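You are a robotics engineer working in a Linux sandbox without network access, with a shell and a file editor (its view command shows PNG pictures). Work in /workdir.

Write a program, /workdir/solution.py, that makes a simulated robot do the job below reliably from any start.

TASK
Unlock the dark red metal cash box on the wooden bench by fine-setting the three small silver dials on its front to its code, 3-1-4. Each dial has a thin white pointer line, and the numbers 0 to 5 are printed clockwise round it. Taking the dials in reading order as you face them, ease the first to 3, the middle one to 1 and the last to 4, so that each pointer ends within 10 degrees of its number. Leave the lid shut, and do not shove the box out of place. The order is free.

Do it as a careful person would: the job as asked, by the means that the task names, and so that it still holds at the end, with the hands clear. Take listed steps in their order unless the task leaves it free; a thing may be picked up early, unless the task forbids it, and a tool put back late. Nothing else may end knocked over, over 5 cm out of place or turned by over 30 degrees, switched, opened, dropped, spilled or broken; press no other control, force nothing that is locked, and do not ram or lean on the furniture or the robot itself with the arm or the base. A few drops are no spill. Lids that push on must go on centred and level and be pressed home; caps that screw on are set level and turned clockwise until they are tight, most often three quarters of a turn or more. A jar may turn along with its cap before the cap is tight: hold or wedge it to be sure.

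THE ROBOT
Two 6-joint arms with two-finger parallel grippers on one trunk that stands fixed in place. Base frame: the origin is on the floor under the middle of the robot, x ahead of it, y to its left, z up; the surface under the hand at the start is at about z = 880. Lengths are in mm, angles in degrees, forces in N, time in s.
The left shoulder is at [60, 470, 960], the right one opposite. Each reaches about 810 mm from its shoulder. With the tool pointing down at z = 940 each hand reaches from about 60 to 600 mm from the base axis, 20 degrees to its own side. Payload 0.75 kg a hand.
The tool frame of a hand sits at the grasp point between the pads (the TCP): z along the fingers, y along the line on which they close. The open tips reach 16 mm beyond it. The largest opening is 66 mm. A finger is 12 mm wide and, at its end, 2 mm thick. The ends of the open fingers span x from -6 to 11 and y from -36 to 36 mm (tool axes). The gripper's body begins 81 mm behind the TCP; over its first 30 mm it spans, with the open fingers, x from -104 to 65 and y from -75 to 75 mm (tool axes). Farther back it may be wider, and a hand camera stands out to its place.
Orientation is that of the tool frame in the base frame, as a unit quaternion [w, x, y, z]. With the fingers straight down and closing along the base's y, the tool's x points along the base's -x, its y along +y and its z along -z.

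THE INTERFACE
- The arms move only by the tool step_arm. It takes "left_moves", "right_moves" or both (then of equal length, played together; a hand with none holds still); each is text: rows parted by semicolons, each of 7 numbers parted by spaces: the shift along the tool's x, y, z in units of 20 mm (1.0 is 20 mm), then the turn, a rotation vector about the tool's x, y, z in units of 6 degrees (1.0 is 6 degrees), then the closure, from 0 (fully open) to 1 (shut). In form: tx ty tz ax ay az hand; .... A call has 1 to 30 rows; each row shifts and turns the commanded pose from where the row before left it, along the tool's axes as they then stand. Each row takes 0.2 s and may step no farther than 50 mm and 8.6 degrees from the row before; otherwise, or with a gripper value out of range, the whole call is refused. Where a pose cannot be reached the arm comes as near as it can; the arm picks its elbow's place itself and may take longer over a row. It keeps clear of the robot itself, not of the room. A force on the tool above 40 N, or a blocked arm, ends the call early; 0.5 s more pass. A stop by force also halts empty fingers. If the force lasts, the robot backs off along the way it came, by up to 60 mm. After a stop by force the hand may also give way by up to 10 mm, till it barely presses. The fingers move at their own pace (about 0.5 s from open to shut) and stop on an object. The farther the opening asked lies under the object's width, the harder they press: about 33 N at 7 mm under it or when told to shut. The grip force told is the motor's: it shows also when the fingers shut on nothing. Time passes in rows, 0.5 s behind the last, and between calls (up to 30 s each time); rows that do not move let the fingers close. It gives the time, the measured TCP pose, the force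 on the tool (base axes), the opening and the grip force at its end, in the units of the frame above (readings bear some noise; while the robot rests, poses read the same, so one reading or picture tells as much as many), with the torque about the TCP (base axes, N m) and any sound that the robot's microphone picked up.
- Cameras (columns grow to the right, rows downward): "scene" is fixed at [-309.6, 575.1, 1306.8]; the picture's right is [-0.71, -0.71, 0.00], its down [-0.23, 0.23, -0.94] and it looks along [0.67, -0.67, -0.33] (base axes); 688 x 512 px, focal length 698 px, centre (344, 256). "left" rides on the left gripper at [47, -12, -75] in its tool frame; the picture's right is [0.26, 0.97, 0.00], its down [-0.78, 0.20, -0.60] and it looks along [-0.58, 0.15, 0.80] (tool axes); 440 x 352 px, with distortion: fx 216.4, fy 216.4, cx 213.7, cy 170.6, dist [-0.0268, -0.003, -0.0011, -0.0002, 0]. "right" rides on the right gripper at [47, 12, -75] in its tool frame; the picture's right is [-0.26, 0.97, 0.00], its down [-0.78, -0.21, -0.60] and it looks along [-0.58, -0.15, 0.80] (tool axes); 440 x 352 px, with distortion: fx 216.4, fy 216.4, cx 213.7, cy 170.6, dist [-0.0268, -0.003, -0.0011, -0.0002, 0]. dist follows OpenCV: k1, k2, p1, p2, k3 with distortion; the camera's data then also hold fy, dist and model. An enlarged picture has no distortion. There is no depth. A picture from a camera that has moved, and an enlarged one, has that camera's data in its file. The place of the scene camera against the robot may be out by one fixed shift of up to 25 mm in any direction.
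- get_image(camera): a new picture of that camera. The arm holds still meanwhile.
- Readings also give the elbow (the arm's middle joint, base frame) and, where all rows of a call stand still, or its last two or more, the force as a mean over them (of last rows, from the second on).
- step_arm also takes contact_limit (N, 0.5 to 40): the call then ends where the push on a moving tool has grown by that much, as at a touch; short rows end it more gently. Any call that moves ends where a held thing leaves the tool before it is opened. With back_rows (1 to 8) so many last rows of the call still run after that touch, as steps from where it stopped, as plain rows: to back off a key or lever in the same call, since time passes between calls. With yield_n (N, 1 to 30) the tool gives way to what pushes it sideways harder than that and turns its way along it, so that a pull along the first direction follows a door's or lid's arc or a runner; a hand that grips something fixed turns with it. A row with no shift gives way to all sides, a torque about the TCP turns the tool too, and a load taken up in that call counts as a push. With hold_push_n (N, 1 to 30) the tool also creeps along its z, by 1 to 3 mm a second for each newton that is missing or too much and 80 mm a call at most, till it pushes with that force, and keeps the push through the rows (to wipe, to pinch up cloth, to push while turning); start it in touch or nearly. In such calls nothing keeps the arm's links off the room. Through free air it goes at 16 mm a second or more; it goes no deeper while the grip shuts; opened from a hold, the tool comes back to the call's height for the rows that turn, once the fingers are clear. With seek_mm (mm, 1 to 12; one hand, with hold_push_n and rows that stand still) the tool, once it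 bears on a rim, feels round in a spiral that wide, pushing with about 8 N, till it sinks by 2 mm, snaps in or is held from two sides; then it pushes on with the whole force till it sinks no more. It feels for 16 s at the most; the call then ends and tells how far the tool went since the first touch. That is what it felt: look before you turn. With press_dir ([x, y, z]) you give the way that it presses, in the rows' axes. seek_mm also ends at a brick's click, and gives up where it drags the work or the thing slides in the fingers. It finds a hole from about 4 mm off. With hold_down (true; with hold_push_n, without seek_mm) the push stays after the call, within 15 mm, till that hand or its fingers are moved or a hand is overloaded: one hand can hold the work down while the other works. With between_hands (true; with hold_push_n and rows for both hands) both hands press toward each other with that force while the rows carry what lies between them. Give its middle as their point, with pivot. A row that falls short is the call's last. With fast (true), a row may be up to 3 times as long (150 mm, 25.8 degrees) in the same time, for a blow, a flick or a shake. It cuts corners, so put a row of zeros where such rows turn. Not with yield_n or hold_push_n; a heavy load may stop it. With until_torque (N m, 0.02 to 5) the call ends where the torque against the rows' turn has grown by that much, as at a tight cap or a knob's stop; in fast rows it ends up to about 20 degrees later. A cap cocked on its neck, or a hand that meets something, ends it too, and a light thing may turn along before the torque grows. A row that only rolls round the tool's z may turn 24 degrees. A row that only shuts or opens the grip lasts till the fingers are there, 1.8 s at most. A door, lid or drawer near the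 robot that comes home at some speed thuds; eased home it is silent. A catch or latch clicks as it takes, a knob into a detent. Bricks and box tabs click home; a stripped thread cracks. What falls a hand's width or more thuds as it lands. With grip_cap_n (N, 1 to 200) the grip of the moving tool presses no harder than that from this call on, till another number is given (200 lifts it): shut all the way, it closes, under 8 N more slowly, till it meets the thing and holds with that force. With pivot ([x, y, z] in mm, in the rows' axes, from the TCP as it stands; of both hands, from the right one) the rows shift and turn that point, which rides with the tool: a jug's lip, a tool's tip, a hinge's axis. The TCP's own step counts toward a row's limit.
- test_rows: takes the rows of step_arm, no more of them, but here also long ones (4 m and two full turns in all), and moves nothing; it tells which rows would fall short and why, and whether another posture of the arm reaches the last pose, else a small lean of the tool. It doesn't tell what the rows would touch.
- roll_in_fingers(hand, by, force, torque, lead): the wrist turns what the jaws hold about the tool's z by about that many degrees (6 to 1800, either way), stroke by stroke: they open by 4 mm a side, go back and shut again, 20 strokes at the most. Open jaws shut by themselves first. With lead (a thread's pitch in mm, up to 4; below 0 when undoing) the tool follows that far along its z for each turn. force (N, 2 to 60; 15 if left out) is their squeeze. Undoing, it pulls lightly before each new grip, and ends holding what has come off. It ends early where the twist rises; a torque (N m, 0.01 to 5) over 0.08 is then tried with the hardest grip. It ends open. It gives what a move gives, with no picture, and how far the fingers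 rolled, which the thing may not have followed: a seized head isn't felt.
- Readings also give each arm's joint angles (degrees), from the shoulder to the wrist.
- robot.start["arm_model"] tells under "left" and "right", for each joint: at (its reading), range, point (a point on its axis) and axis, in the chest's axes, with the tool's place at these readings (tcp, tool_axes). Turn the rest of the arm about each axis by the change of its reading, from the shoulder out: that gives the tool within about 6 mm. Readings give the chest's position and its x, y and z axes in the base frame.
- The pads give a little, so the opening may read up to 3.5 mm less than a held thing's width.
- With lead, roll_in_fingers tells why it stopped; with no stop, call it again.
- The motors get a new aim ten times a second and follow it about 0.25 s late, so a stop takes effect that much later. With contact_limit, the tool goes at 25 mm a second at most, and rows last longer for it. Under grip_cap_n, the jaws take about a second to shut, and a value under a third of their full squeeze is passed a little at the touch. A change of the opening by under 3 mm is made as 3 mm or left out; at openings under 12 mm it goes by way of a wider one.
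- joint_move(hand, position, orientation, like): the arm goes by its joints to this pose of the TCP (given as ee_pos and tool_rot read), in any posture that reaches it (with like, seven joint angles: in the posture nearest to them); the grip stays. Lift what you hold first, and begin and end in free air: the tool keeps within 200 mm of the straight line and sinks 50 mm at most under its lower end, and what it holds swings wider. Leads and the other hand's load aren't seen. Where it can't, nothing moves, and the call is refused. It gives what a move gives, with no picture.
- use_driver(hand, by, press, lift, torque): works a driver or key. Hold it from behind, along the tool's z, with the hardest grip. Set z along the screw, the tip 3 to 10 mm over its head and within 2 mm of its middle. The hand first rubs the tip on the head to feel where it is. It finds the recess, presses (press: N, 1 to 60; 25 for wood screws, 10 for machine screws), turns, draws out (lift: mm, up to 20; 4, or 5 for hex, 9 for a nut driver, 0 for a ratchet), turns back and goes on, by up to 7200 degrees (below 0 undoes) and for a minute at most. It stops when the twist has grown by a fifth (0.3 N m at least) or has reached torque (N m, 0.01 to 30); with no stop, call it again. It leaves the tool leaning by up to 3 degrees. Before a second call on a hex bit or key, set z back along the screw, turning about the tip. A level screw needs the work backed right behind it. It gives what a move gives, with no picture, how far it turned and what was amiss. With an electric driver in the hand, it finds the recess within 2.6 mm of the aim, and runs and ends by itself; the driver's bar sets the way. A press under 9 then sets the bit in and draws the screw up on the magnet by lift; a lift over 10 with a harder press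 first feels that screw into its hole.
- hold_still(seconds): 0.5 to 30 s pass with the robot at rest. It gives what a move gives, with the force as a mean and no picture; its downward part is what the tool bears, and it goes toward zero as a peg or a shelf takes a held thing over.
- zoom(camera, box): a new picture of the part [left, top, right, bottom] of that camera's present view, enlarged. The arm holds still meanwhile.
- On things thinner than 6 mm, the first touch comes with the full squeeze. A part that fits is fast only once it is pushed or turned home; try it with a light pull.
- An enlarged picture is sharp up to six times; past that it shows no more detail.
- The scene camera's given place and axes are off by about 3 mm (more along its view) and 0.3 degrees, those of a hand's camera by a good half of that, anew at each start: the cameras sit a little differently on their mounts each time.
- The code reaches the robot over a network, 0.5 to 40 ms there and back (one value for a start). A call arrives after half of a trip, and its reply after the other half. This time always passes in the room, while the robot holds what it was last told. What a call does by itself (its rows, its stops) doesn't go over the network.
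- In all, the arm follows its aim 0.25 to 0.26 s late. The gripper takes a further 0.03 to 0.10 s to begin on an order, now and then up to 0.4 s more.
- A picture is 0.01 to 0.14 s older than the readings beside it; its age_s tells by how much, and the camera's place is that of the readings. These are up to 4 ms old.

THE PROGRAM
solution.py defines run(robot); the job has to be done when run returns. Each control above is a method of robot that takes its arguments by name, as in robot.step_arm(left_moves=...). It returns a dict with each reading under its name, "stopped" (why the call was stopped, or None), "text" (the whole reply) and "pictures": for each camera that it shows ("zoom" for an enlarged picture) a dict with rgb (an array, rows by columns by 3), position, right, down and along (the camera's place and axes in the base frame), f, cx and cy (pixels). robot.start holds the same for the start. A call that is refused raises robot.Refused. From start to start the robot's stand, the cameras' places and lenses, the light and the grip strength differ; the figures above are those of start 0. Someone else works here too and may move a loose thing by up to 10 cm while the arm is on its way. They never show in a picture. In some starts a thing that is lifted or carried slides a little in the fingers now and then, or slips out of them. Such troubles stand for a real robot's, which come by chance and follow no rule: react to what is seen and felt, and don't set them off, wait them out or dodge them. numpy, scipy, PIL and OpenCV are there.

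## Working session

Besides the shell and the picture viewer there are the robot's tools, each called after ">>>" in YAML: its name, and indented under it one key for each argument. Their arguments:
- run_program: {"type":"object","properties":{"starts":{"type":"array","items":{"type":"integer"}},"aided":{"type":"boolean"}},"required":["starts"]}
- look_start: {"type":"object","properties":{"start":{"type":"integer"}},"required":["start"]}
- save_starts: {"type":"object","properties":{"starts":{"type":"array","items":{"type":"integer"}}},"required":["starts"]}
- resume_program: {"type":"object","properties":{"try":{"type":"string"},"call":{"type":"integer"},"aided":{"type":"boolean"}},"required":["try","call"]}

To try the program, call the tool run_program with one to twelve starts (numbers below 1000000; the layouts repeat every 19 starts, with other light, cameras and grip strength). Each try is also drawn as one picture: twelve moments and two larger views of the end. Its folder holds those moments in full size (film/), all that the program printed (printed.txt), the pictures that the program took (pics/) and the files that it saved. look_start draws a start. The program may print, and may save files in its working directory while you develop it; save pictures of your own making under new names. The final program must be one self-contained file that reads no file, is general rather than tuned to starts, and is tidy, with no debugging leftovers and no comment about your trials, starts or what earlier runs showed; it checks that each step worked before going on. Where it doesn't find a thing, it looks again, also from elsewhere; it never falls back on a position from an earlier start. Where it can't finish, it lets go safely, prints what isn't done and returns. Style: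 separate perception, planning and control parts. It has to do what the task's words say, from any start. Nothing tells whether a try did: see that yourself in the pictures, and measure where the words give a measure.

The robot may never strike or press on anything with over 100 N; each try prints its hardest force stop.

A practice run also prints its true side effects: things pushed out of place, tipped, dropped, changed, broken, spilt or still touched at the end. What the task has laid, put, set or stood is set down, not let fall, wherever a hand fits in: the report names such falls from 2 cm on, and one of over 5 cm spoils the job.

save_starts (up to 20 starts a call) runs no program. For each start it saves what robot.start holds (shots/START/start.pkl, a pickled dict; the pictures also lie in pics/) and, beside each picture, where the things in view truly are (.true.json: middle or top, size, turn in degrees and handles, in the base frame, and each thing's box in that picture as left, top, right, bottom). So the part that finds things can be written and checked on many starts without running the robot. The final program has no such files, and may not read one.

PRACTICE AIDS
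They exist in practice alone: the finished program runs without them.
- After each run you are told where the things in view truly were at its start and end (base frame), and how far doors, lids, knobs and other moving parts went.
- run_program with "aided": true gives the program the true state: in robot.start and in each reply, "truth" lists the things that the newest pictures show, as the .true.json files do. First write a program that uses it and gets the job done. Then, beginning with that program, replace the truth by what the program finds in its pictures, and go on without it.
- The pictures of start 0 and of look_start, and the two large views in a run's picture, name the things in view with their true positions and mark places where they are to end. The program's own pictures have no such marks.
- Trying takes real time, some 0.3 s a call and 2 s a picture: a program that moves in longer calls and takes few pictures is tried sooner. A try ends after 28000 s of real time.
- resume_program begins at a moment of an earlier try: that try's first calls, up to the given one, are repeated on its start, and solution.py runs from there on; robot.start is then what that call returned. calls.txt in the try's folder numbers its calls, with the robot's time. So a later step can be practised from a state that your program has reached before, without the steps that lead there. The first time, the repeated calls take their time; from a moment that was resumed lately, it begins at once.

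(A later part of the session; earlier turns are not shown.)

View /workdir/pics/z107.png

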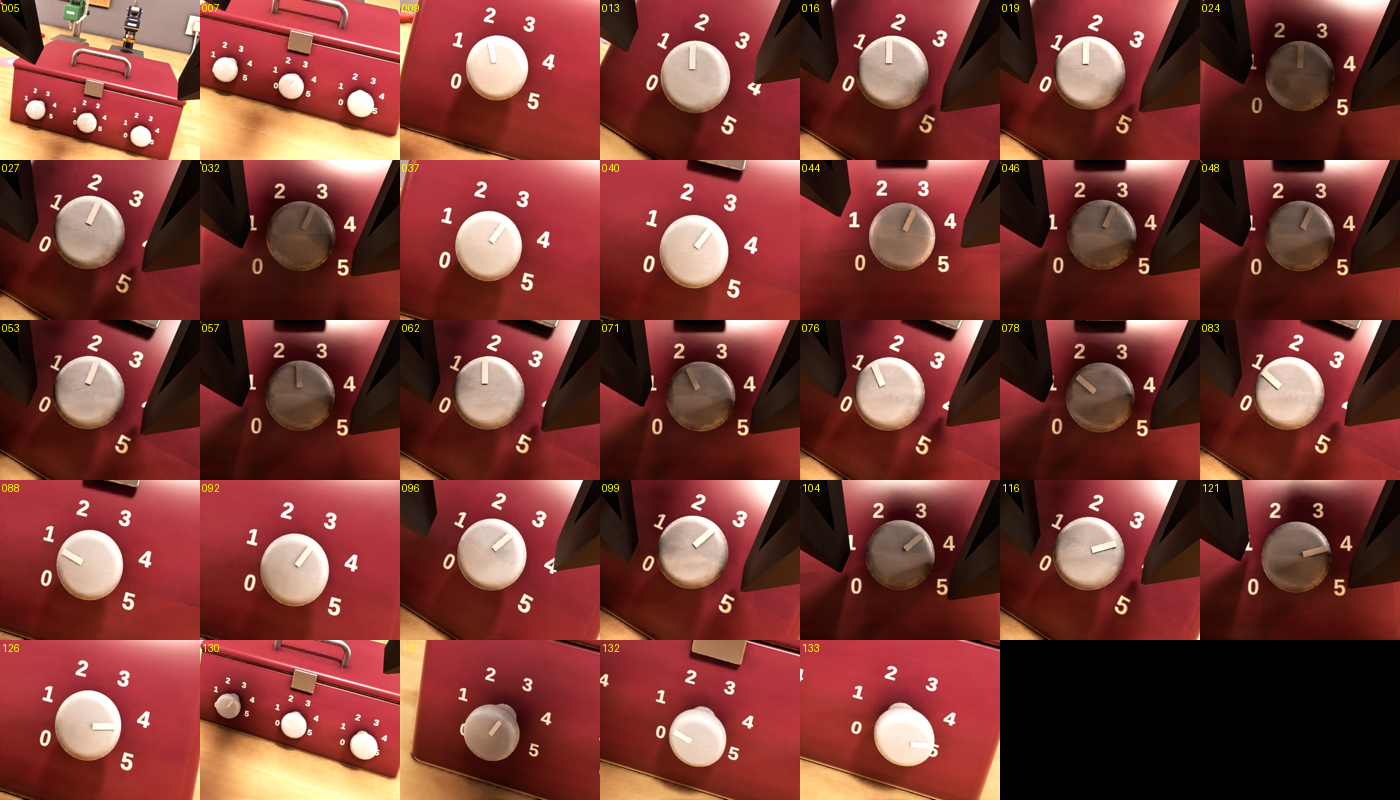

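>>> run_program:
  starts: [2311,5077,9413,18842,40961,77123,130007,256789,411013,600211,777781,987653]

```text
start 2311: the program ran to its end; ended at 133 s after 133 calls; force stops 0; side effects: none; picture: runs/011_start2311/film.png
truly, at the start (base frame, mm): craft fair cash box left wheel middle [319.0, 122.0, 920.0], turned to 100.0 degrees (shut 0.0, open 250.0); craft fair cash box middle wheel middle [319.0, 50.0, 920.0], turned to 150.0 degrees (shut 0.0, open 250.0); craft fair cash box right wheel middle [319.0, -22.0, 920.0], turned to 150.0 degrees (shut 0.0, open 250.0); cash box lid middle [409.0, 50.0, 972.0], turned to -0.0 degrees (shut 0.0, open 100.0); craft fair cash box middle [410.0, 50.0, 922.0], turned -90.0 degrees; receipt book middle [410.0, 110.0, 890.0], turned -90.0 degrees; bookplate middle [540.0, -95.0, 880.0], turned -93.0 degrees; stuffed envelope middle [530.0, -260.0, 881.0], turned -88.0 degrees; paper rosette middle [545.0, 205.0, 881.0], turned -90.0 degrees; sealing wax bead middle [623.0, -194.0, 888.0], turned -90.0 degrees; paper rosette middle [545.0, 290.0, 881.0], turned -90.0 degrees; sealing wax bead middle [623.0, -220.0, 888.0], turned -90.0 degrees; sealing wax bead middle [647.0, -194.0, 888.0], turned -90.0 degrees; wax bead dish middle [635.0, -220.0, 885.0], turned -90.0 degrees; sealing wax bead middle [623.0, -246.0, 888.0], turned -90.0 degrees; sealing wax bead middle [647.0, -220.0, 888.0], turned -90.0 degrees
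truly, at the end (base frame, mm): craft fair cash box left wheel middle [318.0, 122.0, 920.0], turned to 150.0 degrees (shut 0.0, open 250.0); craft fair cash box middle wheel middle [318.0, 50.0, 920.0], turned to 50.0 degrees (shut 0.0, open 250.0); craft fair cash box right wheel middle [318.0, -22.0, 920.0], turned to 199.8 degrees (shut 0.0, open 250.0); cash box lid middle [409.0, 50.0, 972.0], turned to -0.0 degrees (shut 0.0, open 100.0); pin back middle [530.0, 405.0, 886.0], turned -90.0 degrees; stuffed envelope middle [530.0, -260.0, 881.0], turned -88.0 degrees; stuffed envelope middle [530.0, -425.0, 881.0], turned -93.0 degrees; paper rosette middle [545.0, 290.0, 881.0], turned -90.0 degrees; craft fair cash box middle [409.0, 50.0, 922.0], turned -90.0 degrees; pin back middle [560.0, 460.0, 886.0], turned -90.0 degrees; badge parts tray middle [545.0, 490.0, 887.0], turned -90.0 degrees; badge front middle [530.0, 521.0, 886.0], turned -90.0 degrees; card offcut middle [520.0, -569.0, 880.0], turned -94.0 degrees; wax seal stamp middle [635.0, -310.0, 925.0], turned -90.0 degrees; bookplate middle [540.0, -95.0, 880.0], turned -93.0 degrees; sealing wax bead middle [623.0, -246.0, 888.0], turned -90.0 degrees
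truly, parts that move: craft fair cash box left wheel turns from 0 (shut) to 250 (open) degrees: 100 at the start, 98.9 to 150.2 on the way, 150 at the end; craft fair cash box middle wheel turns from 0 (shut) to 250 (open) degrees: 150 at the start, 50 to 150 on the way, 50 at the end; craft fair cash box right wheel turns from 0 (shut) to 250 (open) degrees: 150 at the start, 149.6 to 199.8 on the way, 199.8 at the end; cash box lid turns from 0 (shut) to 100 (open) degrees: -0 at the start, -0 to -0 on the way, -0 at the end; eyelet press lever turns from 0 (shut) to 58 (open) degrees: -0 at the start, -0 to -0 on the way, -0 at the end; eyelet press ram slides from 0 (shut) to 35 (open) mm: -0.5 at the start, -0.5 to -0.5 on the way, -0.5 at the end; seal press ram slides from 0 (shut) to 35 (open) mm: -0.5 at the start, -0.5 to -0.5 on the way, -0.5 at the end
first dial 0 degrees from 3
middle dial 0 degrees from 1
last dial 1 degrees from 4

start 5077: the program ran to its end; ended at 150 s after 155 calls; force stops 0; side effects: none; picture: runs/011_start5077/film.png
truly, at the start (base frame, mm): craft fair cash box left wheel middle [369.0, 72.0, 920.0], turned to 100.0 degrees (shut 0.0, open 250.0); craft fair cash box middle wheel middle [369.0, 0.0, 920.0], turned to 150.0 degrees (shut 0.0, open 250.0); craft fair cash box right wheel middle [369.0, -72.0, 920.0], turned to 150.0 degrees (shut 0.0, open 250.0); cash box lid middle [459.0, 0.0, 972.0], turned to -0.0 degrees (shut 0.0, open 100.0); craft fair cash box middle [460.0, 0.0, 922.0], turned -90.0 degrees; bookplate middle [590.0, -145.0, 880.0], turned -93.0 degrees; paper rosette middle [595.0, 155.0, 881.0], turned -90.0 degrees; bookplate middle [590.0, -40.0, 880.0], turned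 -86.0 degrees; paper rosette middle [595.0, 240.0, 881.0], turned -90.0 degrees; stuffed envelope middle [580.0, -310.0, 881.0], turned -88.0 degrees; pin back middle [580.0, 355.0, 886.0], turned -90.0 degrees; sealing wax bead middle [673.0, -244.0, 888.0], turned -90.0 degrees; sealing wax bead middle [673.0, -270.0, 888.0], turned -90.0 degrees; sealing wax bead middle [673.0, -296.0, 888.0], turned -90.0 degrees; wax bead dish middle [685.0, -270.0, 885.0], turned -90.0 degrees; sealing wax bead middle [697.0, -244.0, 888.0], turned -90.0 degrees
truly, at the end (base frame, mm): craft fair cash box left wheel middle [368.0, 72.0, 920.0], turned to 150.1 degrees (shut 0.0, open 250.0); craft fair cash box middle wheel middle [368.0, 0.0, 920.0], turned to 50.0 degrees (shut 0.0, open 250.0); craft fair cash box right wheel middle [368.0, -72.0, 920.0], turned to 200.0 degrees (shut 0.0, open 250.0); pin back middle [580.0, 355.0, 886.0], turned -90.0 degrees; stuffed envelope middle [580.0, -310.0, 881.0], turned -88.0 degrees; coin roll middle [460.0, -55.0, 895.0], turned -90.0 degrees; cash box lid middle [459.0, 0.0, 972.0], turned to -0.0 degrees (shut 0.0, open 100.0); stuffed envelope middle [580.0, -475.0, 881.0], turned -93.0 degrees; badge front middle [580.0, 471.0, 886.0], turned -90.0 degrees; paper rosette middle [595.0, 240.0, 881.0], turned -90.0 degrees; badge parts tray middle [595.0, 440.0, 887.0], turned -90.0 degrees; pin back middle [610.0, 410.0, 886.0], turned -90.0 degrees; craft fair cash box middle [460.0, 0.0, 922.0], turned -90.0 degrees; paper rosette middle [595.0, 155.0, 881.0], turned -90.0 degrees; bookplate middle [590.0, -145.0, 880.0], turned -93.0 degrees
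truly, parts that move: craft fair cash box left wheel turns from 0 (shut) to 250 (open) degrees: 100 at the start, 100 to 150.1 on the way, 150.1 at the end; craft fair cash box middle wheel turns from 0 (shut) to 250 (open) degrees: 150 at the start, 49.6 to 151.2 on the way, 50 at the end; craft fair cash box right wheel turns from 0 (shut) to 250 (open) degrees: 150 at the start, 150 to 201.2 on the way, 200 at the end; cash box lid turns from 0 (shut) to 100 (open) degrees: -0 at the start, -0 to -0 on the way, -0 at the end; seal press ram slides from 0 (shut) to 35 (open) mm: -0.5 at the start, -0.5 to -0.5 on the way, -0.5 at the end; eyelet press ram slides from 0 (shut) to 35 (open) mm: -0.5 at the start, -0.5 to -0.5 on the way, -0.5 at the end
first dial 0 degrees from 3
middle dial 0 degrees from 1
last dial 0 degrees from 4

start 9413: the program ran to its end; ended at 134 s after 129 calls; force stops 0; side effects: none; picture: runs/011_start9413/film.png
truly, at the start (base frame, mm): craft fair cash box left wheel middle [369.0, 122.0, 920.0], turned to 100.0 degrees (shut 0.0, open 250.0); craft fair cash box middle wheel middle [369.0, 50.0, 920.0], turned to 150.0 degrees (shut 0.0, open 250.0); craft fair cash box right wheel middle [369.0, -22.0, 920.0], turned to 150.0 degrees (shut 0.0, open 250.0); cash box lid middle [459.0, 50.0, 972.0], turned to -0.0 degrees (shut 0.0, open 100.0); craft fair cash box middle [460.0, 50.0, 922.0], turned -90.0 degrees; paper rosette middle [595.0, 205.0, 881.0], turned -90.0 degrees; paper rosette middle [595.0, 120.0, 881.0], turned -90.0 degrees; paper rosette middle [595.0, 290.0, 881.0], turned -90.0 degrees; bookplate middle [590.0, -95.0, 880.0], turned -93.0 degrees; stuffed envelope middle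 [580.0, -260.0, 881.0], turned -88.0 degrees; pin back middle [580.0, 405.0, 886.0], turned -90.0 degrees
truly, at the end (base frame, mm): craft fair cash box left wheel middle [368.0, 122.0, 920.0], turned to 150.0 degrees (shut 0.0, open 250.0); craft fair cash box middle wheel middle [368.0, 50.0, 920.0], turned to 50.1 degrees (shut 0.0, open 250.0); craft fair cash box right wheel middle [368.0, -22.0, 920.0], turned to 200.1 degrees (shut 0.0, open 250.0); cash box lid middle [459.0, 50.0, 972.0], turned to -0.0 degrees (shut 0.0, open 100.0); pin back middle [580.0, 405.0, 886.0], turned -90.0 degrees; stuffed envelope middle [580.0, -260.0, 881.0], turned -88.0 degrees; craft fair cash box middle [460.0, 50.0, 922.0], turned -90.0 degrees; stuffed envelope middle [580.0, -425.0, 881.0], turned -93.0 degrees; paper rosette middle [595.0, 205.0, 881.0], turned -90.0 degrees; badge front middle [580.0, 521.0, 886.0], turned -90.0 degrees; badge parts tray middle [595.0, 490.0, 887.0], turned -90.0 degrees; card offcut middle [543.0, -571.0, 880.0], turned -91.0 degrees; pin back middle [610.0, 460.0, 886.0], turned -90.0 degrees
truly, parts that move: craft fair cash box left wheel turns from 0 (shut) to 250 (open) degrees: 100 at the start, 99.1 to 150.2 on the way, 150 at the end; craft fair cash box middle wheel turns from 0 (shut) to 250 (open) degrees: 150 at the start, 49.1 to 150 on the way, 50.1 at the end; craft fair cash box right wheel turns from 0 (shut) to 250 (open) degrees: 150 at the start, 149.5 to 201.3 on the way, 200.1 at the end; cash box lid turns from 0 (shut) to 100 (open) degrees: -0 at the start, -0 to -0 on the way, -0 at the end; eyelet press ram slides from 0 (shut) to 35 (open) mm: -0.5 at the start, -0.5 to -0.5 on the way, -0.5 at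 the end; seal press ram slides from 0 (shut) to 35 (open) mm: -0.5 at the start, -0.5 to -0.5 on the way, -0.5 at the end
first dial 0 degrees from 3
middle dial 1 degrees from 1
last dial 0 degrees from 4

start 18842: the program ran to its end; ended at 162 s after 167 calls; force stops 0; side effects: none; picture: runs/011_start18842/film.png
truly, at the start (base frame, mm): craft fair cash box left wheel middle [369.0, 72.0, 920.0], turned to 100.0 degrees (shut 0.0, open 250.0); craft fair cash box middle wheel middle [369.0, 0.0, 920.0], turned to 150.0 degrees (shut 0.0, open 250.0); craft fair cash box right wheel middle [369.0, -72.0, 920.0], turned to 150.0 degrees (shut 0.0, open 250.0); cash box lid middle [459.0, 0.0, 972.0], turned to -0.0 degrees (shut 0.0, open 100.0); craft fair cash box middle [460.0, 0.0, 922.0], turned -90.0 degrees; bookplate middle [590.0, -145.0, 880.0], turned -93.0 degrees; paper rosette middle [595.0, 155.0, 881.0], turned -90.0 degrees; stuffed envelope middle [580.0, -310.0, 881.0], turned -88.0 degrees; paper rosette middle [595.0, 240.0, 881.0], turned -90.0 degrees; paper rosette middle [595.0, 70.0, 881.0], turned -90.0 degrees; pin back middle [580.0, 355.0, 886.0], turned -90.0 degrees; sealing wax bead middle [673.0, -244.0, 888.0], turned -90.0 degrees; sealing wax bead middle [673.0, -270.0, 888.0], turned -90.0 degrees; sealing wax bead middle [673.0, -296.0, 888.0], turned -90.0 degrees; sealing wax bead middle [697.0, -244.0, 888.0], turned -90.0 degrees; wax bead dish middle [685.0, -270.0, 885.0], turned -90.0 degrees
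truly, at the end (base frame, mm): craft fair cash box left wheel middle [368.0, 73.0, 920.0], turned to 150.0 degrees (shut 0.0, open 250.0); craft fair cash box middle wheel middle [368.0, 1.0, 920.0], turned to 50.0 degrees (shut 0.0, open 250.0); craft fair cash box right wheel middle [368.0, -71.0, 920.0], turned to 200.1 degrees (shut 0.0, open 250.0); pin back middle [580.0, 355.0, 886.0], turned -90.0 degrees; stuffed envelope middle [580.0, -310.0, 881.0], turned -88.0 degrees; cash box lid middle [459.0, 1.0, 972.0], turned to -0.0 degrees (shut 0.0, open 100.0); badge front middle [580.0, 471.0, 886.0], turned -90.0 degrees; paper rosette middle [595.0, 240.0, 881.0], turned -90.0 degrees; badge parts tray middle [595.0, 440.0, 887.0], turned -90.0 degrees; stuffed envelope middle [580.0, -475.0, 881.0], turned -93.0 degrees; pin back middle [610.0, 410.0, 886.0], turned -90.0 degrees; craft fair cash box middle [460.0, 1.0, 922.0], turned -90.0 degrees; paper rosette middle [595.0, 155.0, 881.0], turned -90.0 degrees; bookplate middle [590.0, -145.0, 880.0], turned -93.0 degrees
truly, parts that move: craft fair cash box left wheel turns from 0 (shut) to 250 (open) degrees: 100 at the start, 99.5 to 150.2 on the way, 150 at the end; craft fair cash box middle wheel turns from 0 (shut) to 250 (open) degrees: 150 at the start, 50 to 150 on the way, 50 at the end; craft fair cash box right wheel turns from 0 (shut) to 250 (open) degrees: 150 at the start, 150 to 200.5 on the way, 200.1 at the end; cash box lid turns from 0 (shut) to 100 (open) degrees: -0 at the start, -0 to -0 on the way, -0 at the end; eyelet press ram slides from 0 (shut) to 35 (open) mm: -0.5 at the start, -0.5 to -0.5 on the way, -0.5 at the end; seal press ram slides from 0 (shut) to 35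 (open) mm: -0.5 at the start, -0.5 to -0.5 on the way, -0.5 at the end
first dial 0 degrees from 3
middle dial 1 degrees from 1
last dial 0 degrees from 4

start 40961: the program ran to its end; ended at 127 s after 125 calls; force stops 0; side effects: none; picture: runs/011_start40961/film.png
truly, at the start (base frame, mm): craft fair cash box left wheel middle [369.0, 72.0, 920.0], turned to 100.0 degrees (shut 0.0, open 250.0); craft fair cash box middle wheel middle [369.0, 0.0, 920.0], turned to 150.0 degrees (shut 0.0, open 250.0); craft fair cash box right wheel middle [369.0, -72.0, 920.0], turned to 150.0 degrees (shut 0.0, open 250.0); cash box lid middle [459.0, 0.0, 972.0], turned to -0.0 degrees (shut 0.0, open 100.0); craft fair cash box middle [460.0, 0.0, 922.0], turned -90.0 degrees; bookplate middle [590.0, -145.0, 880.0], turned -93.0 degrees; paper rosette middle [595.0, 155.0, 881.0], turned -90.0 degrees; paper rosette middle [595.0, 240.0, 881.0], turned -90.0 degrees; stuffed envelope middle [580.0, -310.0, 881.0], turned -88.0 degrees; pin back middle [580.0, 355.0, 886.0], turned -90.0 degrees; sealing wax bead middle [673.0, -244.0, 888.0], turned -90.0 degrees; sealing wax bead middle [673.0, -270.0, 888.0], turned -90.0 degrees; sealing wax bead middle [673.0, -296.0, 888.0], turned -90.0 degrees; wax bead dish middle [685.0, -270.0, 885.0], turned -90.0 degrees; sealing wax bead middle [697.0, -244.0, 888.0], turned -90.0 degrees; pin back middle [610.0, 410.0, 886.0], turned -90.0 degrees
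truly, at the end (base frame, mm): craft fair cash box left wheel middle [367.0, 70.0, 920.0], turned to 150.3 degrees (shut 0.0, open 250.0); craft fair cash box middle wheel middle [368.0, -2.0, 920.0], turned to 50.0 degrees (shut 0.0, open 250.0); craft fair cash box right wheel middle [368.0, -74.0, 920.0], turned to 200.0 degrees (shut 0.0, open 250.0); coin roll middle [460.0, -86.0, 895.0], turned -89.0 degrees; stuffed envelope middle [580.0, -310.0, 881.0], turned -88.0 degrees; coin roll middle [460.0, -56.0, 895.0], turned -90.0 degrees; pin back middle [580.0, 355.0, 886.0], turned -90.0 degrees; cash box lid middle [458.0, -1.0, 972.0], turned to -0.0 degrees (shut 0.0, open 100.0); paper rosette middle [595.0, 240.0, 881.0], turned -90.0 degrees; stuffed envelope middle [580.0, -475.0, 881.0], turned -93.0 degrees; badge front middle [580.0, 471.0, 886.0], turned -90.0 degrees; badge parts tray middle [595.0, 440.0, 887.0], turned -90.0 degrees; pin back middle [610.0, 410.0, 886.0], turned -90.0 degrees; craft fair cash box middle [459.0, -1.0, 922.0], turned -89.0 degrees; bookplate middle [590.0, -145.0, 880.0], turned -93.0 degrees; paper rosette middle [595.0, 155.0, 881.0], turned -90.0 degrees
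truly, parts that move: craft fair cash box left wheel turns from 0 (shut) to 250 (open) degrees: 100 at the start, 100 to 150.3 on the way, 150.3 at the end; craft fair cash box middle wheel turns from 0 (shut) to 250 (open) degrees: 150 at the start, 48 to 150.2 on the way, 50 at the end; craft fair cash box right wheel turns from 0 (shut) to 250 (open) degrees: 150 at the start, 150 to 200 on the way, 200 at the end; cash box lid turns from 0 (shut) to 100 (open) degrees: -0 at the start, -0 to -0 on the way, -0 at the end; seal press ram slides from 0 (shut) to 35 (open) mm: -0.5 at the start, -0.5 to -0.5 on the way, -0.5 at the end; eyelet press ram slides from 0 (shut) to 35 (open) mm: -0.5 at the start, -0.5 to -0.5 on the way, -0.5 at the end
first dial 0 degrees from 3
middle dial 0 degrees from 1
last dial 0 degrees from 4

start 77123: the program ran to its end; ended at 136 s after 126 calls; force stops 0; side effects: none; picture: runs/011_start77123/film.png
truly, at the start (base frame, mm): craft fair cash box left wheel middle [369.0, 122.0, 920.0], turned to 100.0 degrees (shut 0.0, open 250.0); craft fair cash box middle wheel middle [369.0, 50.0, 920.0], turned to 150.0 degrees (shut 0.0, open 250.0); craft fair cash box right wheel middle [369.0, -22.0, 920.0], turned to 150.0 degrees (shut 0.0, open 250.0); cash box lid middle [459.0, 50.0, 972.0], turned to -0.0 degrees (shut 0.0, open 100.0); craft fair cash box middle [460.0, 50.0, 922.0], turned -90.0 degrees; bookplate middle [590.0, -95.0, 880.0], turned -93.0 degrees; paper rosette middle [595.0, 290.0, 881.0], turned -90.0 degrees; paper rosette middle [595.0, 205.0, 881.0], turned -90.0 degrees; pin back middle [580.0, 405.0, 886.0], turned -90.0 degrees; stuffed envelope middle [580.0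, -260.0, 881.0], turned -88.0 degrees; paper rosette middle [595.0, 120.0, 881.0], turned -90.0 degrees; pin back middle [610.0, 460.0, 886.0], turned -90.0 degrees; badge parts tray middle [595.0, 490.0, 887.0], turned -90.0 degrees; badge front middle [580.0, 521.0, 886.0], turned -90.0 degrees; sealing wax bead middle [673.0, -194.0, 888.0], turned -90.0 degrees; sealing wax bead middle [673.0, -220.0, 888.0], turned -90.0 degrees
truly, at the end (base frame, mm): craft fair cash box left wheel middle [368.0, 124.0, 920.0], turned to 150.0 degrees (shut 0.0, open 250.0); craft fair cash box middle wheel middle [368.0, 52.0, 920.0], turned to 49.9 degrees (shut 0.0, open 250.0); craft fair cash box right wheel middle [367.0, -20.0, 920.0], turned to 200.3 degrees (shut 0.0, open 250.0); cash box lid middle [459.0, 51.0, 972.0], turned to -0.0 degrees (shut 0.0, open 100.0); pin back middle [580.0, 405.0, 886.0], turned -90.0 degrees; stuffed envelope middle [580.0, -260.0, 881.0], turned -88.0 degrees; craft fair cash box middle [459.0, 51.0, 922.0], turned -90.0 degrees; stuffed envelope middle [580.0, -425.0, 881.0], turned -93.0 degrees; paper rosette middle [595.0, 290.0, 881.0], turned -90.0 degrees; paper rosette middle [595.0, 205.0, 881.0], turned -90.0 degrees; badge front middle [580.0, 521.0, 886.0], turned -90.0 degrees; badge parts tray middle [595.0, 490.0, 887.0], turned -90.0 degrees; pin back middle [610.0, 460.0, 886.0], turned -90.0 degrees; card offcut middle [543.0, -571.0, 880.0], turned -91.0 degrees
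truly, parts that move: craft fair cash box left wheel turns from 0 (shut) to 250 (open) degrees: 100 at the start, 98.7 to 150.1 on the way, 150 at the end; craft fair cash box middle wheel turns from 0 (shut) to 250 (open) degrees: 150 at the start, 49.8 to 150 on the way, 49.9 at the end; craft fair cash box right wheel turns from 0 (shut) to 250 (open) degrees: 150 at the start, 149.9 to 200.3 on the way, 200.3 at the end; cash box lid turns from 0 (shut) to 100 (open) degrees: -0 at the start, -0 to -0 on the way, -0 at the end; eyelet press ram slides from 0 (shut) to 35 (open) mm: -0.5 at the start, -0.5 to -0.5 on the way, -0.5 at the end; seal press ram slides from 0 (shut) to 35 (open) mm: -0.5 at the start, -0.5 to -0.5 on the way, -0.5 at the end
first dial 0 degrees from 3
middle dial 0 degrees from 1
last dial 0 degrees from 4

start 130007: the program ran to its end; ended at 131 s after 133 calls; force stops 0; side effects: none; picture: runs/011_start130007/film.png
truly, at the start (base frame, mm): craft fair cash box left wheel middle [319.0, 122.0, 920.0], turned to 100.0 degrees (shut 0.0, open 250.0); craft fair cash box middle wheel middle [319.0, 50.0, 920.0], turned to 150.0 degrees (shut 0.0, open 250.0); craft fair cash box right wheel middle [319.0, -22.0, 920.0], turned to 150.0 degrees (shut 0.0, open 250.0); cash box lid middle [409.0, 50.0, 972.0], turned to -0.0 degrees (shut 0.0, open 100.0); craft fair cash box middle [410.0, 50.0, 922.0], turned -90.0 degrees; paper rosette middle [545.0, 205.0, 881.0], turned -90.0 degrees; paper rosette middle [545.0, 290.0, 881.0], turned -90.0 degrees; paper rosette middle [545.0, 120.0, 881.0], turned -90.0 degrees; pin back middle [530.0, 405.0, 886.0], turned -90.0 degrees; bookplate middle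 [540.0, -95.0, 880.0], turned -93.0 degrees; stuffed envelope middle [530.0, -260.0, 881.0], turned -88.0 degrees; badge parts tray middle [545.0, 490.0, 887.0], turned -90.0 degrees; eyelet press lever middle [716.0, 210.0, 1200.0], turned to -0.0 degrees (shut 0.0, open 58.0); badge front middle [530.0, 521.0, 886.0], turned -90.0 degrees; eyelet press ram middle [725.0, 210.0, 967.0], slid to -0.5 (shut 0.0, open 35.0); sealing wax bead middle [623.0, -194.0, 888.0], turned -90.0 degrees
truly, at the end (base frame, mm): craft fair cash box left wheel middle [319.0, 126.0, 920.0], turned to 150.0 degrees (shut 0.0, open 250.0); craft fair cash box middle wheel middle [318.0, 54.0, 920.0], turned to 50.0 degrees (shut 0.0, open 250.0); craft fair cash box right wheel middle [317.0, -18.0, 920.0], turned to 199.9 degrees (shut 0.0, open 250.0); cash box lid middle [408.0, 52.0, 972.0], turned to -0.0 degrees (shut 0.0, open 100.0); pin back middle [530.0, 405.0, 886.0], turned -90.0 degrees; stuffed envelope middle [530.0, -260.0, 881.0], turned -88.0 degrees; stuffed envelope middle [530.0, -425.0, 881.0], turned -93.0 degrees; paper rosette middle [545.0, 290.0, 881.0], turned -90.0 degrees; craft fair cash box middle [409.0, 52.0, 922.0], turned -91.0 degrees; paper rosette middle [545.0, 205.0, 881.0], turned -90.0 degrees; pin back middle [560.0, 460.0, 886.0], turned -90.0 degrees; badge parts tray middle [545.0, 490.0, 887.0], turned -90.0 degrees; badge front middle [530.0, 521.0, 886.0], turned -90.0 degrees; card offcut middle [493.0, -571.0, 880.0], turned -91.0 degrees; card offcut middle [520.0, -569.0, 880.0], turned -94.0 degrees; wax seal stamp middle [635.0, -310.0, 925.0], turned -90.0 degrees
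truly, parts that move: craft fair cash box left wheel turns from 0 (shut) to 250 (open) degrees: 100 at the start, 99.1 to 150.1 on the way, 150 at the end; craft fair cash box middle wheel turns from 0 (shut) to 250 (open) degrees: 150 at the start, 50 to 150 on the way, 50 at the end; craft fair cash box right wheel turns from 0 (shut) to 250 (open) degrees: 150 at the start, 149.4 to 201 on the way, 199.9 at the end; cash box lid turns from 0 (shut) to 100 (open) degrees: -0 at the start, -0 to -0 on the way, -0 at the end; eyelet press lever turns from 0 (shut) to 58 (open) degrees: -0 at the start, -0 to -0 on the way, -0 at the end; eyelet press ram slides from 0 (shut) to 35 (open) mm: -0.5 at the start, -0.5 to -0.5 on the way, -0.5 at the end; seal press ram slides from 0 (shut) to 35 (open) mm: -0.5 at the start, -0.5 to -0.5 on the way, -0.5 at the end
first dial 0 degrees from 3
middle dial 1 degrees from 1
last dial 0 degrees from 4

start 256789: the program ran to its end; ended at 135 s after 143 calls; force stops 0; side effects: none; picture: runs/011_start256789/film.png
truly, at the start (base frame, mm): craft fair cash box left wheel middle [369.0, 72.0, 920.0], turned to 100.0 degrees (shut 0.0, open 250.0); craft fair cash box middle wheel middle [369.0, 0.0, 920.0], turned to 150.0 degrees (shut 0.0, open 250.0); craft fair cash box right wheel middle [369.0, -72.0, 920.0], turned to 150.0 degrees (shut 0.0, open 250.0); cash box lid middle [459.0, 0.0, 972.0], turned to -0.0 degrees (shut 0.0, open 100.0); craft fair cash box middle [460.0, 0.0, 922.0], turned -90.0 degrees; coin roll middle [460.0, -24.0, 895.0], turned -90.0 degrees; paper rosette middle [595.0, 155.0, 881.0], turned -90.0 degrees; paper rosette middle [595.0, 240.0, 881.0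], turned -90.0 degrees; bookplate middle [590.0, -145.0, 880.0], turned -93.0 degrees; pin back middle [580.0, 355.0, 886.0], turned -90.0 degrees; stuffed envelope middle [580.0, -310.0, 881.0], turned -88.0 degrees; pin back middle [610.0, 410.0, 886.0], turned -90.0 degrees; badge parts tray middle [595.0, 440.0, 887.0], turned -90.0 degrees
truly, at the end (base frame, mm): craft fair cash box left wheel middle [368.0, 72.0, 920.0], turned to 150.0 degrees (shut 0.0, open 250.0); craft fair cash box middle wheel middle [368.0, 0.0, 920.0], turned to 50.0 degrees (shut 0.0, open 250.0); craft fair cash box right wheel middle [368.0, -72.0, 920.0], turned to 199.9 degrees (shut 0.0, open 250.0); stuffed envelope middle [580.0, -310.0, 881.0], turned -88.0 degrees; pin back middle [580.0, 355.0, 886.0], turned -90.0 degrees; cash box lid middle [459.0, 0.0, 972.0], turned to -0.0 degrees (shut 0.0, open 100.0); stuffed envelope middle [580.0, -475.0, 881.0], turned -93.0 degrees; badge front middle [580.0, 471.0, 886.0], turned -90.0 degrees; paper rosette middle [595.0, 240.0, 881.0], turned -90.0 degrees; badge parts tray middle [595.0, 440.0, 887.0], turned -90.0 degrees; coin roll middle [460.0, -24.0, 895.0], turned -90.0 degrees; pin back middle [610.0, 410.0, 886.0], turned -90.0 degrees; craft fair cash box middle [460.0, 0.0, 922.0], turned -90.0 degrees
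truly, parts that move: craft fair cash box left wheel turns from 0 (shut) to 250 (open) degrees: 100 at the start, 99.5 to 150.2 on the way, 150 at the end; craft fair cash box middle wheel turns from 0 (shut) to 250 (open) degrees: 150 at the start, 49.6 to 150 on the way, 50 at the end; craft fair cash box right wheel turns from 0 (shut) to 250 (open) degrees: 150 at the start, 149.3 to 201 on the way, 199.9 at the end; cash box lid turns from 0 (shut) to 100 (open) degrees: -0 at the start, -0 to -0 on the way, -0 at the end; eyelet press ram slides from 0 (shut) to 35 (open) mm: -0.5 at the start, -0.5 to -0.5 on the way, -0.5 at the end; seal press ram slides from 0 (shut) to 35 (open) mm: -0.5 at the start, -0.5 to -0.5 on the way, -0.5 at the end
first dial 0 degrees from 3
middle dial 0 degrees from 1
last dial 0 degrees from 4

start 411013: the program ran to its end; ended at 124 s after 109 calls; force stops 0; side effects: none; picture: runs/011_start411013/film.png
truly, at the start (base frame, mm): craft fair cash box left wheel middle [369.0, 122.0, 920.0], turned to 100.0 degrees (shut 0.0, open 250.0); craft fair cash box middle wheel middle [369.0, 50.0, 920.0], turned to 150.0 degrees (shut 0.0, open 250.0); craft fair cash box right wheel middle [369.0, -22.0, 920.0], turned to 150.0 degrees (shut 0.0, open 250.0); cash box lid middle [459.0, 50.0, 972.0], turned to -0.0 degrees (shut 0.0, open 100.0); craft fair cash box middle [460.0, 50.0, 922.0], turned -90.0 degrees; paper rosette middle [595.0, 205.0, 881.0], turned -90.0 degrees; paper rosette middle [595.0, 290.0, 881.0], turned -90.0 degrees; pin back middle [580.0, 405.0, 886.0], turned -90.0 degrees; bookplate middle [590.0, -95.0, 880.0], turned -93.0 degrees; pin back middle [610.0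, 460.0, 886.0], turned -90.0 degrees; stuffed envelope middle [580.0, -260.0, 881.0], turned -88.0 degrees; badge parts tray middle [595.0, 490.0, 887.0], turned -90.0 degrees; badge front middle [580.0, 521.0, 886.0], turned -90.0 degrees; eyelet press lever middle [766.0, 210.0, 1200.0], turned to -0.0 degrees (shut 0.0, open 58.0); eyelet press ram middle [775.0, 210.0, 967.0], slid to -0.5 (shut 0.0, open 35.0); sealing wax bead middle [673.0, -194.0, 888.0], turned -90.0 degrees
truly, at the end (base frame, mm): craft fair cash box left wheel middle [368.0, 122.0, 920.0], turned to 150.0 degrees (shut 0.0, open 250.0); craft fair cash box middle wheel middle [368.0, 50.0, 920.0], turned to 50.0 degrees (shut 0.0, open 250.0); craft fair cash box right wheel middle [368.0, -22.0, 920.0], turned to 200.1 degrees (shut 0.0, open 250.0); cash box lid middle [459.0, 50.0, 972.0], turned to -0.0 degrees (shut 0.0, open 100.0); pin back middle [580.0, 405.0, 886.0], turned -90.0 degrees; stuffed envelope middle [580.0, -260.0, 881.0], turned -88.0 degrees; craft fair cash box middle [460.0, 50.0, 922.0], turned -90.0 degrees; stuffed envelope middle [580.0, -425.0, 881.0], turned -93.0 degrees; paper rosette middle [595.0, 290.0, 881.0], turned -90.0 degrees; card offcut middle [543.0, -571.0, 880.0], turned -91.0 degrees; badge front middle [580.0, 521.0, 886.0], turned -90.0 degrees; badge parts tray middle [595.0, 490.0, 887.0], turned -90.0 degrees; pin back middle [610.0, 460.0, 886.0], turned -90.0 degrees
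truly, parts that move: craft fair cash box left wheel turns from 0 (shut) to 250 (open) degrees: 100 at the start, 99.5 to 150.1 on the way, 150 at the end; craft fair cash box middle wheel turns from 0 (shut) to 250 (open) degrees: 150 at the start, 50 to 150 on the way, 50 at the end; craft fair cash box right wheel turns from 0 (shut) to 250 (open) degrees: 150 at the start, 149.4 to 201.4 on the way, 200.1 at the end; cash box lid turns from 0 (shut) to 100 (open) degrees: -0 at the start, -0 to -0 on the way, -0 at the end; eyelet press lever turns from 0 (shut) to 58 (open) degrees: -0 at the start, -0 to -0 on the way, -0 at the end; eyelet press ram slides from 0 (shut) to 35 (open) mm: -0.5 at the start, -0.5 to -0.5 on the way, -0.5 at the end; seal press ram slides from 0 (shut) to 35 (open) mm: -0.5 at the start, -0.5 to -0.5 on the way, -0.5 at the end
first dial 0 degrees from 3
middle dial 0 degrees from 1
last dial 0 degrees from 4

start 600211: the program ran to its end; ended at 131 s after 131 calls; force stops 0; side effects: none; picture: runs/011_start600211/film.png
truly, at the start (base frame, mm): craft fair cash box left wheel middle [369.0, 72.0, 920.0], turned to 100.0 degrees (shut 0.0, open 250.0); craft fair cash box middle wheel middle [369.0, 0.0, 920.0], turned to 150.0 degrees (shut 0.0, open 250.0); craft fair cash box right wheel middle [369.0, -72.0, 920.0], turned to 150.0 degrees (shut 0.0, open 250.0); cash box lid middle [459.0, 0.0, 972.0], turned to -0.0 degrees (shut 0.0, open 100.0); craft fair cash box middle [460.0, 0.0, 922.0], turned -90.0 degrees; coin roll middle [460.0, -24.0, 895.0], turned -90.0 degrees; paper rosette middle [595.0, 155.0, 881.0], turned -90.0 degrees; bookplate middle [590.0, -145.0, 880.0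], turned -93.0 degrees; paper rosette middle [595.0, 240.0, 881.0], turned -90.0 degrees; stuffed envelope middle [580.0, -310.0, 881.0], turned -88.0 degrees; pin back middle [580.0, 355.0, 886.0], turned -90.0 degrees; sealing wax bead middle [673.0, -244.0, 888.0], turned -90.0 degrees; sealing wax bead middle [673.0, -270.0, 888.0], turned -90.0 degrees; sealing wax bead middle [673.0, -296.0, 888.0], turned -90.0 degrees; wax bead dish middle [685.0, -270.0, 885.0], turned -90.0 degrees; sealing wax bead middle [697.0, -244.0, 888.0], turned -90.0 degrees
truly, at the end (base frame, mm): craft fair cash box left wheel middle [368.0, 72.0, 920.0], turned to 150.0 degrees (shut 0.0, open 250.0); craft fair cash box middle wheel middle [368.0, 0.0, 920.0], turned to 50.0 degrees (shut 0.0, open 250.0); craft fair cash box right wheel middle [368.0, -72.0, 920.0], turned to 199.9 degrees (shut 0.0, open 250.0); stuffed envelope middle [580.0, -310.0, 881.0], turned -88.0 degrees; cash box lid middle [459.0, 0.0, 972.0], turned to -0.0 degrees (shut 0.0, open 100.0); badge front middle [580.0, 471.0, 886.0], turned -90.0 degrees; badge parts tray middle [595.0, 440.0, 887.0], turned -90.0 degrees; coin roll middle [460.0, -25.0, 895.0], turned -90.0 degrees; stuffed envelope middle [580.0, -475.0, 881.0], turned -93.0 degrees; craft fair cash box middle [460.0, 0.0, 922.0], turned -90.0 degrees; bookplate middle [590.0, -145.0, 880.0], turned -93.0 degrees
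truly, parts that move: craft fair cash box left wheel turns from 0 (shut) to 250 (open) degrees: 100 at the start, 98.4 to 150 on the way, 150 at the end; craft fair cash box middle wheel turns from 0 (shut) to 250 (open) degrees: 150 at the start, 49.4 to 150 on the way, 50 at the end; craft fair cash box right wheel turns from 0 (shut) to 250 (open) degrees: 150 at the start, 149.9 to 199.9 on the way, 199.9 at the end; cash box lid turns from 0 (shut) to 100 (open) degrees: -0 at the start, -0 to -0 on the way, -0 at the end; eyelet press ram slides from 0 (shut) to 35 (open) mm: -0.5 at the start, -0.5 to -0.5 on the way, -0.5 at the end; seal press ram slides from 0 (shut) to 35 (open) mm: -0.5 at the start, -0.5 to -0.5 on the way, -0.5 at the end
first dial 0 degrees from 3
middle dial 0 degrees from 1
last dial 0 degrees from 4

start 777781: the program ran to its end; ended at 146 s after 153 calls; force stops 0; side effects: none; picture: runs/011_start777781/film.png
truly, at the start (base frame, mm): craft fair cash box left wheel middle [369.0, 72.0, 920.0], turned to 100.0 degrees (shut 0.0, open 250.0); craft fair cash box middle wheel middle [369.0, 0.0, 920.0], turned to 150.0 degrees (shut 0.0, open 250.0); craft fair cash box right wheel middle [369.0, -72.0, 920.0], turned to 150.0 degrees (shut 0.0, open 250.0); cash box lid middle [459.0, 0.0, 972.0], turned to -0.0 degrees (shut 0.0, open 100.0); craft fair cash box middle [460.0, 0.0, 922.0], turned -90.0 degrees; paper rosette middle [595.0, 155.0, 881.0], turned -90.0 degrees; paper rosette middle [595.0, 70.0, 881.0], turned -90.0 degrees; bookplate middle [590.0, -145.0, 880.0], turned -93.0 degrees; paper rosette middle [595.0, 240.0, 881.0], turned -90.0 degrees; stuffed envelope middle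 [580.0, -310.0, 881.0], turned -88.0 degrees; pin back middle [580.0, 355.0, 886.0], turned -90.0 degrees; sealing wax bead middle [673.0, -244.0, 888.0], turned -90.0 degrees; sealing wax bead middle [673.0, -270.0, 888.0], turned -90.0 degrees; sealing wax bead middle [673.0, -296.0, 888.0], turned -90.0 degrees; wax bead dish middle [685.0, -270.0, 885.0], turned -90.0 degrees; sealing wax bead middle [697.0, -244.0, 888.0], turned -90.0 degrees
truly, at the end (base frame, mm): craft fair cash box left wheel middle [368.0, 71.0, 920.0], turned to 150.0 degrees (shut 0.0, open 250.0); craft fair cash box middle wheel middle [369.0, -1.0, 920.0], turned to 50.0 degrees (shut 0.0, open 250.0); craft fair cash box right wheel middle [369.0, -73.0, 920.0], turned to 199.9 degrees (shut 0.0, open 250.0); stuffed envelope middle [580.0, -310.0, 881.0], turned -88.0 degrees; cash box lid middle [459.0, -1.0, 972.0], turned to -0.0 degrees (shut 0.0, open 100.0); paper rosette middle [595.0, 240.0, 881.0], turned -90.0 degrees; stuffed envelope middle [580.0, -475.0, 881.0], turned -93.0 degrees; craft fair cash box middle [460.0, -1.0, 922.0], turned -90.0 degrees; bookplate middle [590.0, -145.0, 880.0], turned -93.0 degrees; paper rosette middle [595.0, 155.0, 881.0], turned -90.0 degrees
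truly, parts that move: craft fair cash box left wheel turns from 0 (shut) to 250 (open) degrees: 100 at the start, 99.2 to 150.2 on the way, 150 at the end; craft fair cash box middle wheel turns from 0 (shut) to 250 (open) degrees: 150 at the start, 49.1 to 150 on the way, 50 at the end; craft fair cash box right wheel turns from 0 (shut) to 250 (open) degrees: 150 at the start, 150 to 199.9 on the way, 199.9 at the end; cash box lid turns from 0 (shut) to 100 (open) degrees: -0 at the start, -0 to -0 on the way, -0 at the end; eyelet press ram slides from 0 (shut) to 35 (open) mm: -0.5 at the start, -0.5 to -0.5 on the way, -0.5 at the end; seal press ram slides from 0 (shut) to 35 (open) mm: -0.5 at the start, -0.5 to -0.5 on the way, -0.5 at the end
first dial 0 degrees from 3
middle dial 1 degrees from 1
last dial 0 degrees from 4

start 987653: the program ran to its end; ended at 122 s after 118 calls; force stops 0; side effects: none; picture: runs/011_start987653/film.png
truly, at the start (base frame, mm): craft fair cash box left wheel middle [369.0, 122.0, 920.0], turned to 100.0 degrees (shut 0.0, open 250.0); craft fair cash box middle wheel middle [369.0, 50.0, 920.0], turned to 150.0 degrees (shut 0.0, open 250.0); craft fair cash box right wheel middle [369.0, -22.0, 920.0], turned to 150.0 degrees (shut 0.0, open 250.0); cash box lid middle [459.0, 50.0, 972.0], turned to -0.0 degrees (shut 0.0, open 100.0); craft fair cash box middle [460.0, 50.0, 922.0], turned -90.0 degrees; paper rosette middle [595.0, 205.0, 881.0], turned -90.0 degrees; paper rosette middle [595.0, 290.0, 881.0], turned -90.0 degrees; paper rosette middle [595.0, 120.0, 881.0], turned -90.0 degrees; pin back middle [580.0, 405.0, 886.0], turned -90.0 degrees; bookplate middle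 [590.0, -95.0, 880.0], turned -93.0 degrees; badge parts tray middle [595.0, 490.0, 887.0], turned -90.0 degrees; stuffed envelope middle [580.0, -260.0, 881.0], turned -88.0 degrees; badge front middle [580.0, 521.0, 886.0], turned -90.0 degrees; eyelet press ram middle [775.0, 210.0, 967.0], slid to -0.5 (shut 0.0, open 35.0); sealing wax bead middle [673.0, -194.0, 888.0], turned -90.0 degrees
truly, at the end (base frame, mm): craft fair cash box left wheel middle [368.0, 124.0, 920.0], turned to 150.0 degrees (shut 0.0, open 250.0); craft fair cash box middle wheel middle [368.0, 52.0, 920.0], turned to 50.0 degrees (shut 0.0, open 250.0); craft fair cash box right wheel middle [367.0, -20.0, 920.0], turned to 200.2 degrees (shut 0.0, open 250.0); cash box lid middle [458.0, 51.0, 972.0], turned to -0.0 degrees (shut 0.0, open 100.0); pin back middle [580.0, 405.0, 886.0], turned -90.0 degrees; craft fair cash box middle [459.0, 51.0, 922.0], turned -90.0 degrees; stuffed envelope middle [580.0, -260.0, 881.0], turned -88.0 degrees; stuffed envelope middle [580.0, -425.0, 881.0], turned -93.0 degrees; paper rosette middle [595.0, 290.0, 881.0], turned -90.0 degrees; paper rosette middle [595.0, 205.0, 881.0], turned -90.0 degrees; card offcut middle [543.0, -571.0, 880.0], turned -91.0 degrees; badge front middle [580.0, 521.0, 886.0], turned -90.0 degrees; badge parts tray middle [595.0, 490.0, 887.0], turned -90.0 degrees; pin back middle [610.0, 460.0, 886.0], turned -90.0 degrees; card offcut middle [570.0, -569.0, 880.0], turned -94.0 degrees
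truly, parts that move: craft fair cash box left wheel turns from 0 (shut) to 250 (open) degrees: 100 at the start, 99.7 to 150.1 on the way, 150 at the end; craft fair cash box middle wheel turns from 0 (shut) to 250 (open) degrees: 150 at the start, 49.7 to 150 on the way, 50 at the end; craft fair cash box right wheel turns from 0 (shut) to 250 (open) degrees: 150 at the start, 149.7 to 200.2 on the way, 200.2 at the end; cash box lid turns from 0 (shut) to 100 (open) degrees: -0 at the start, -0 to -0 on the way, -0 at the end; eyelet press ram slides from 0 (shut) to 35 (open) mm: -0.5 at the start, -0.5 to -0.5 on the way, -0.5 at the end; seal press ram slides from 0 (shut) to 35 (open) mm: -0.5 at the start, -0.5 to -0.5 on the way, -0.5 at the end
first dial 0 degrees from 3
middle dial 0 degrees from 1
last dial 0 degrees from 4
```

```bash
cd /workdir && cmp solution.py runs/011_start987653/solution.py && cmp solution.py runs/010_start101/solution.py && echo "same file as tried"; grep -nE "open\(|truth|pickle|DBG|import " solution.py; grep -l "afresh\|NOT DONE" runs/01[01]_*/printed.txt | wc -l
```

```text
same file as tried
10:import itertools
11:from dataclasses import dataclass
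13:import cv2
14:import numpy as np
15:from scipy import ndimage
16:from scipy.optimize import least_squares
17:from scipy.spatial.transform import Rotation
0
```

View /workdir/runs/011_start130007/film.png

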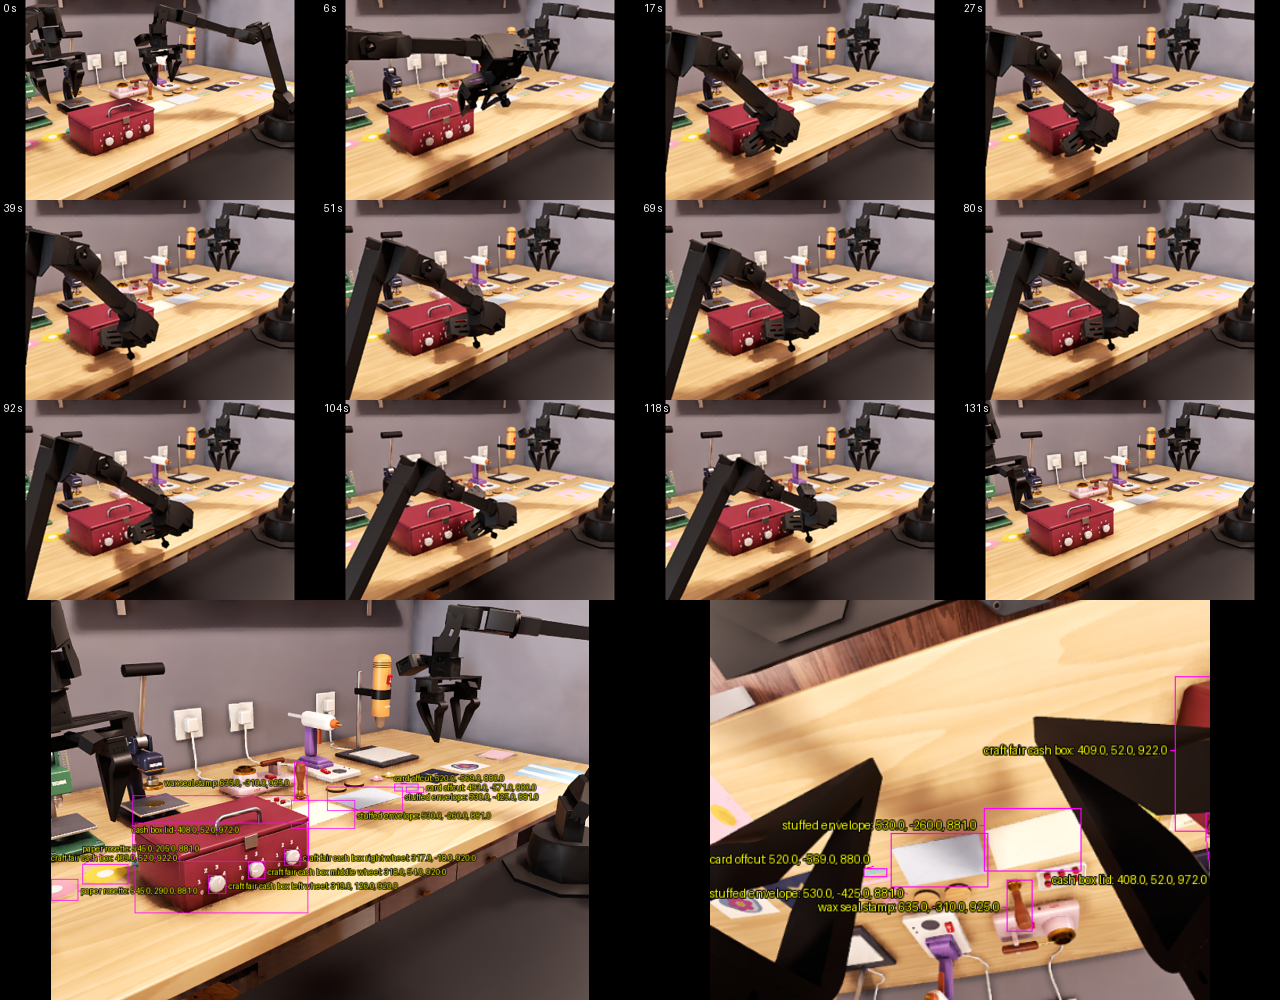

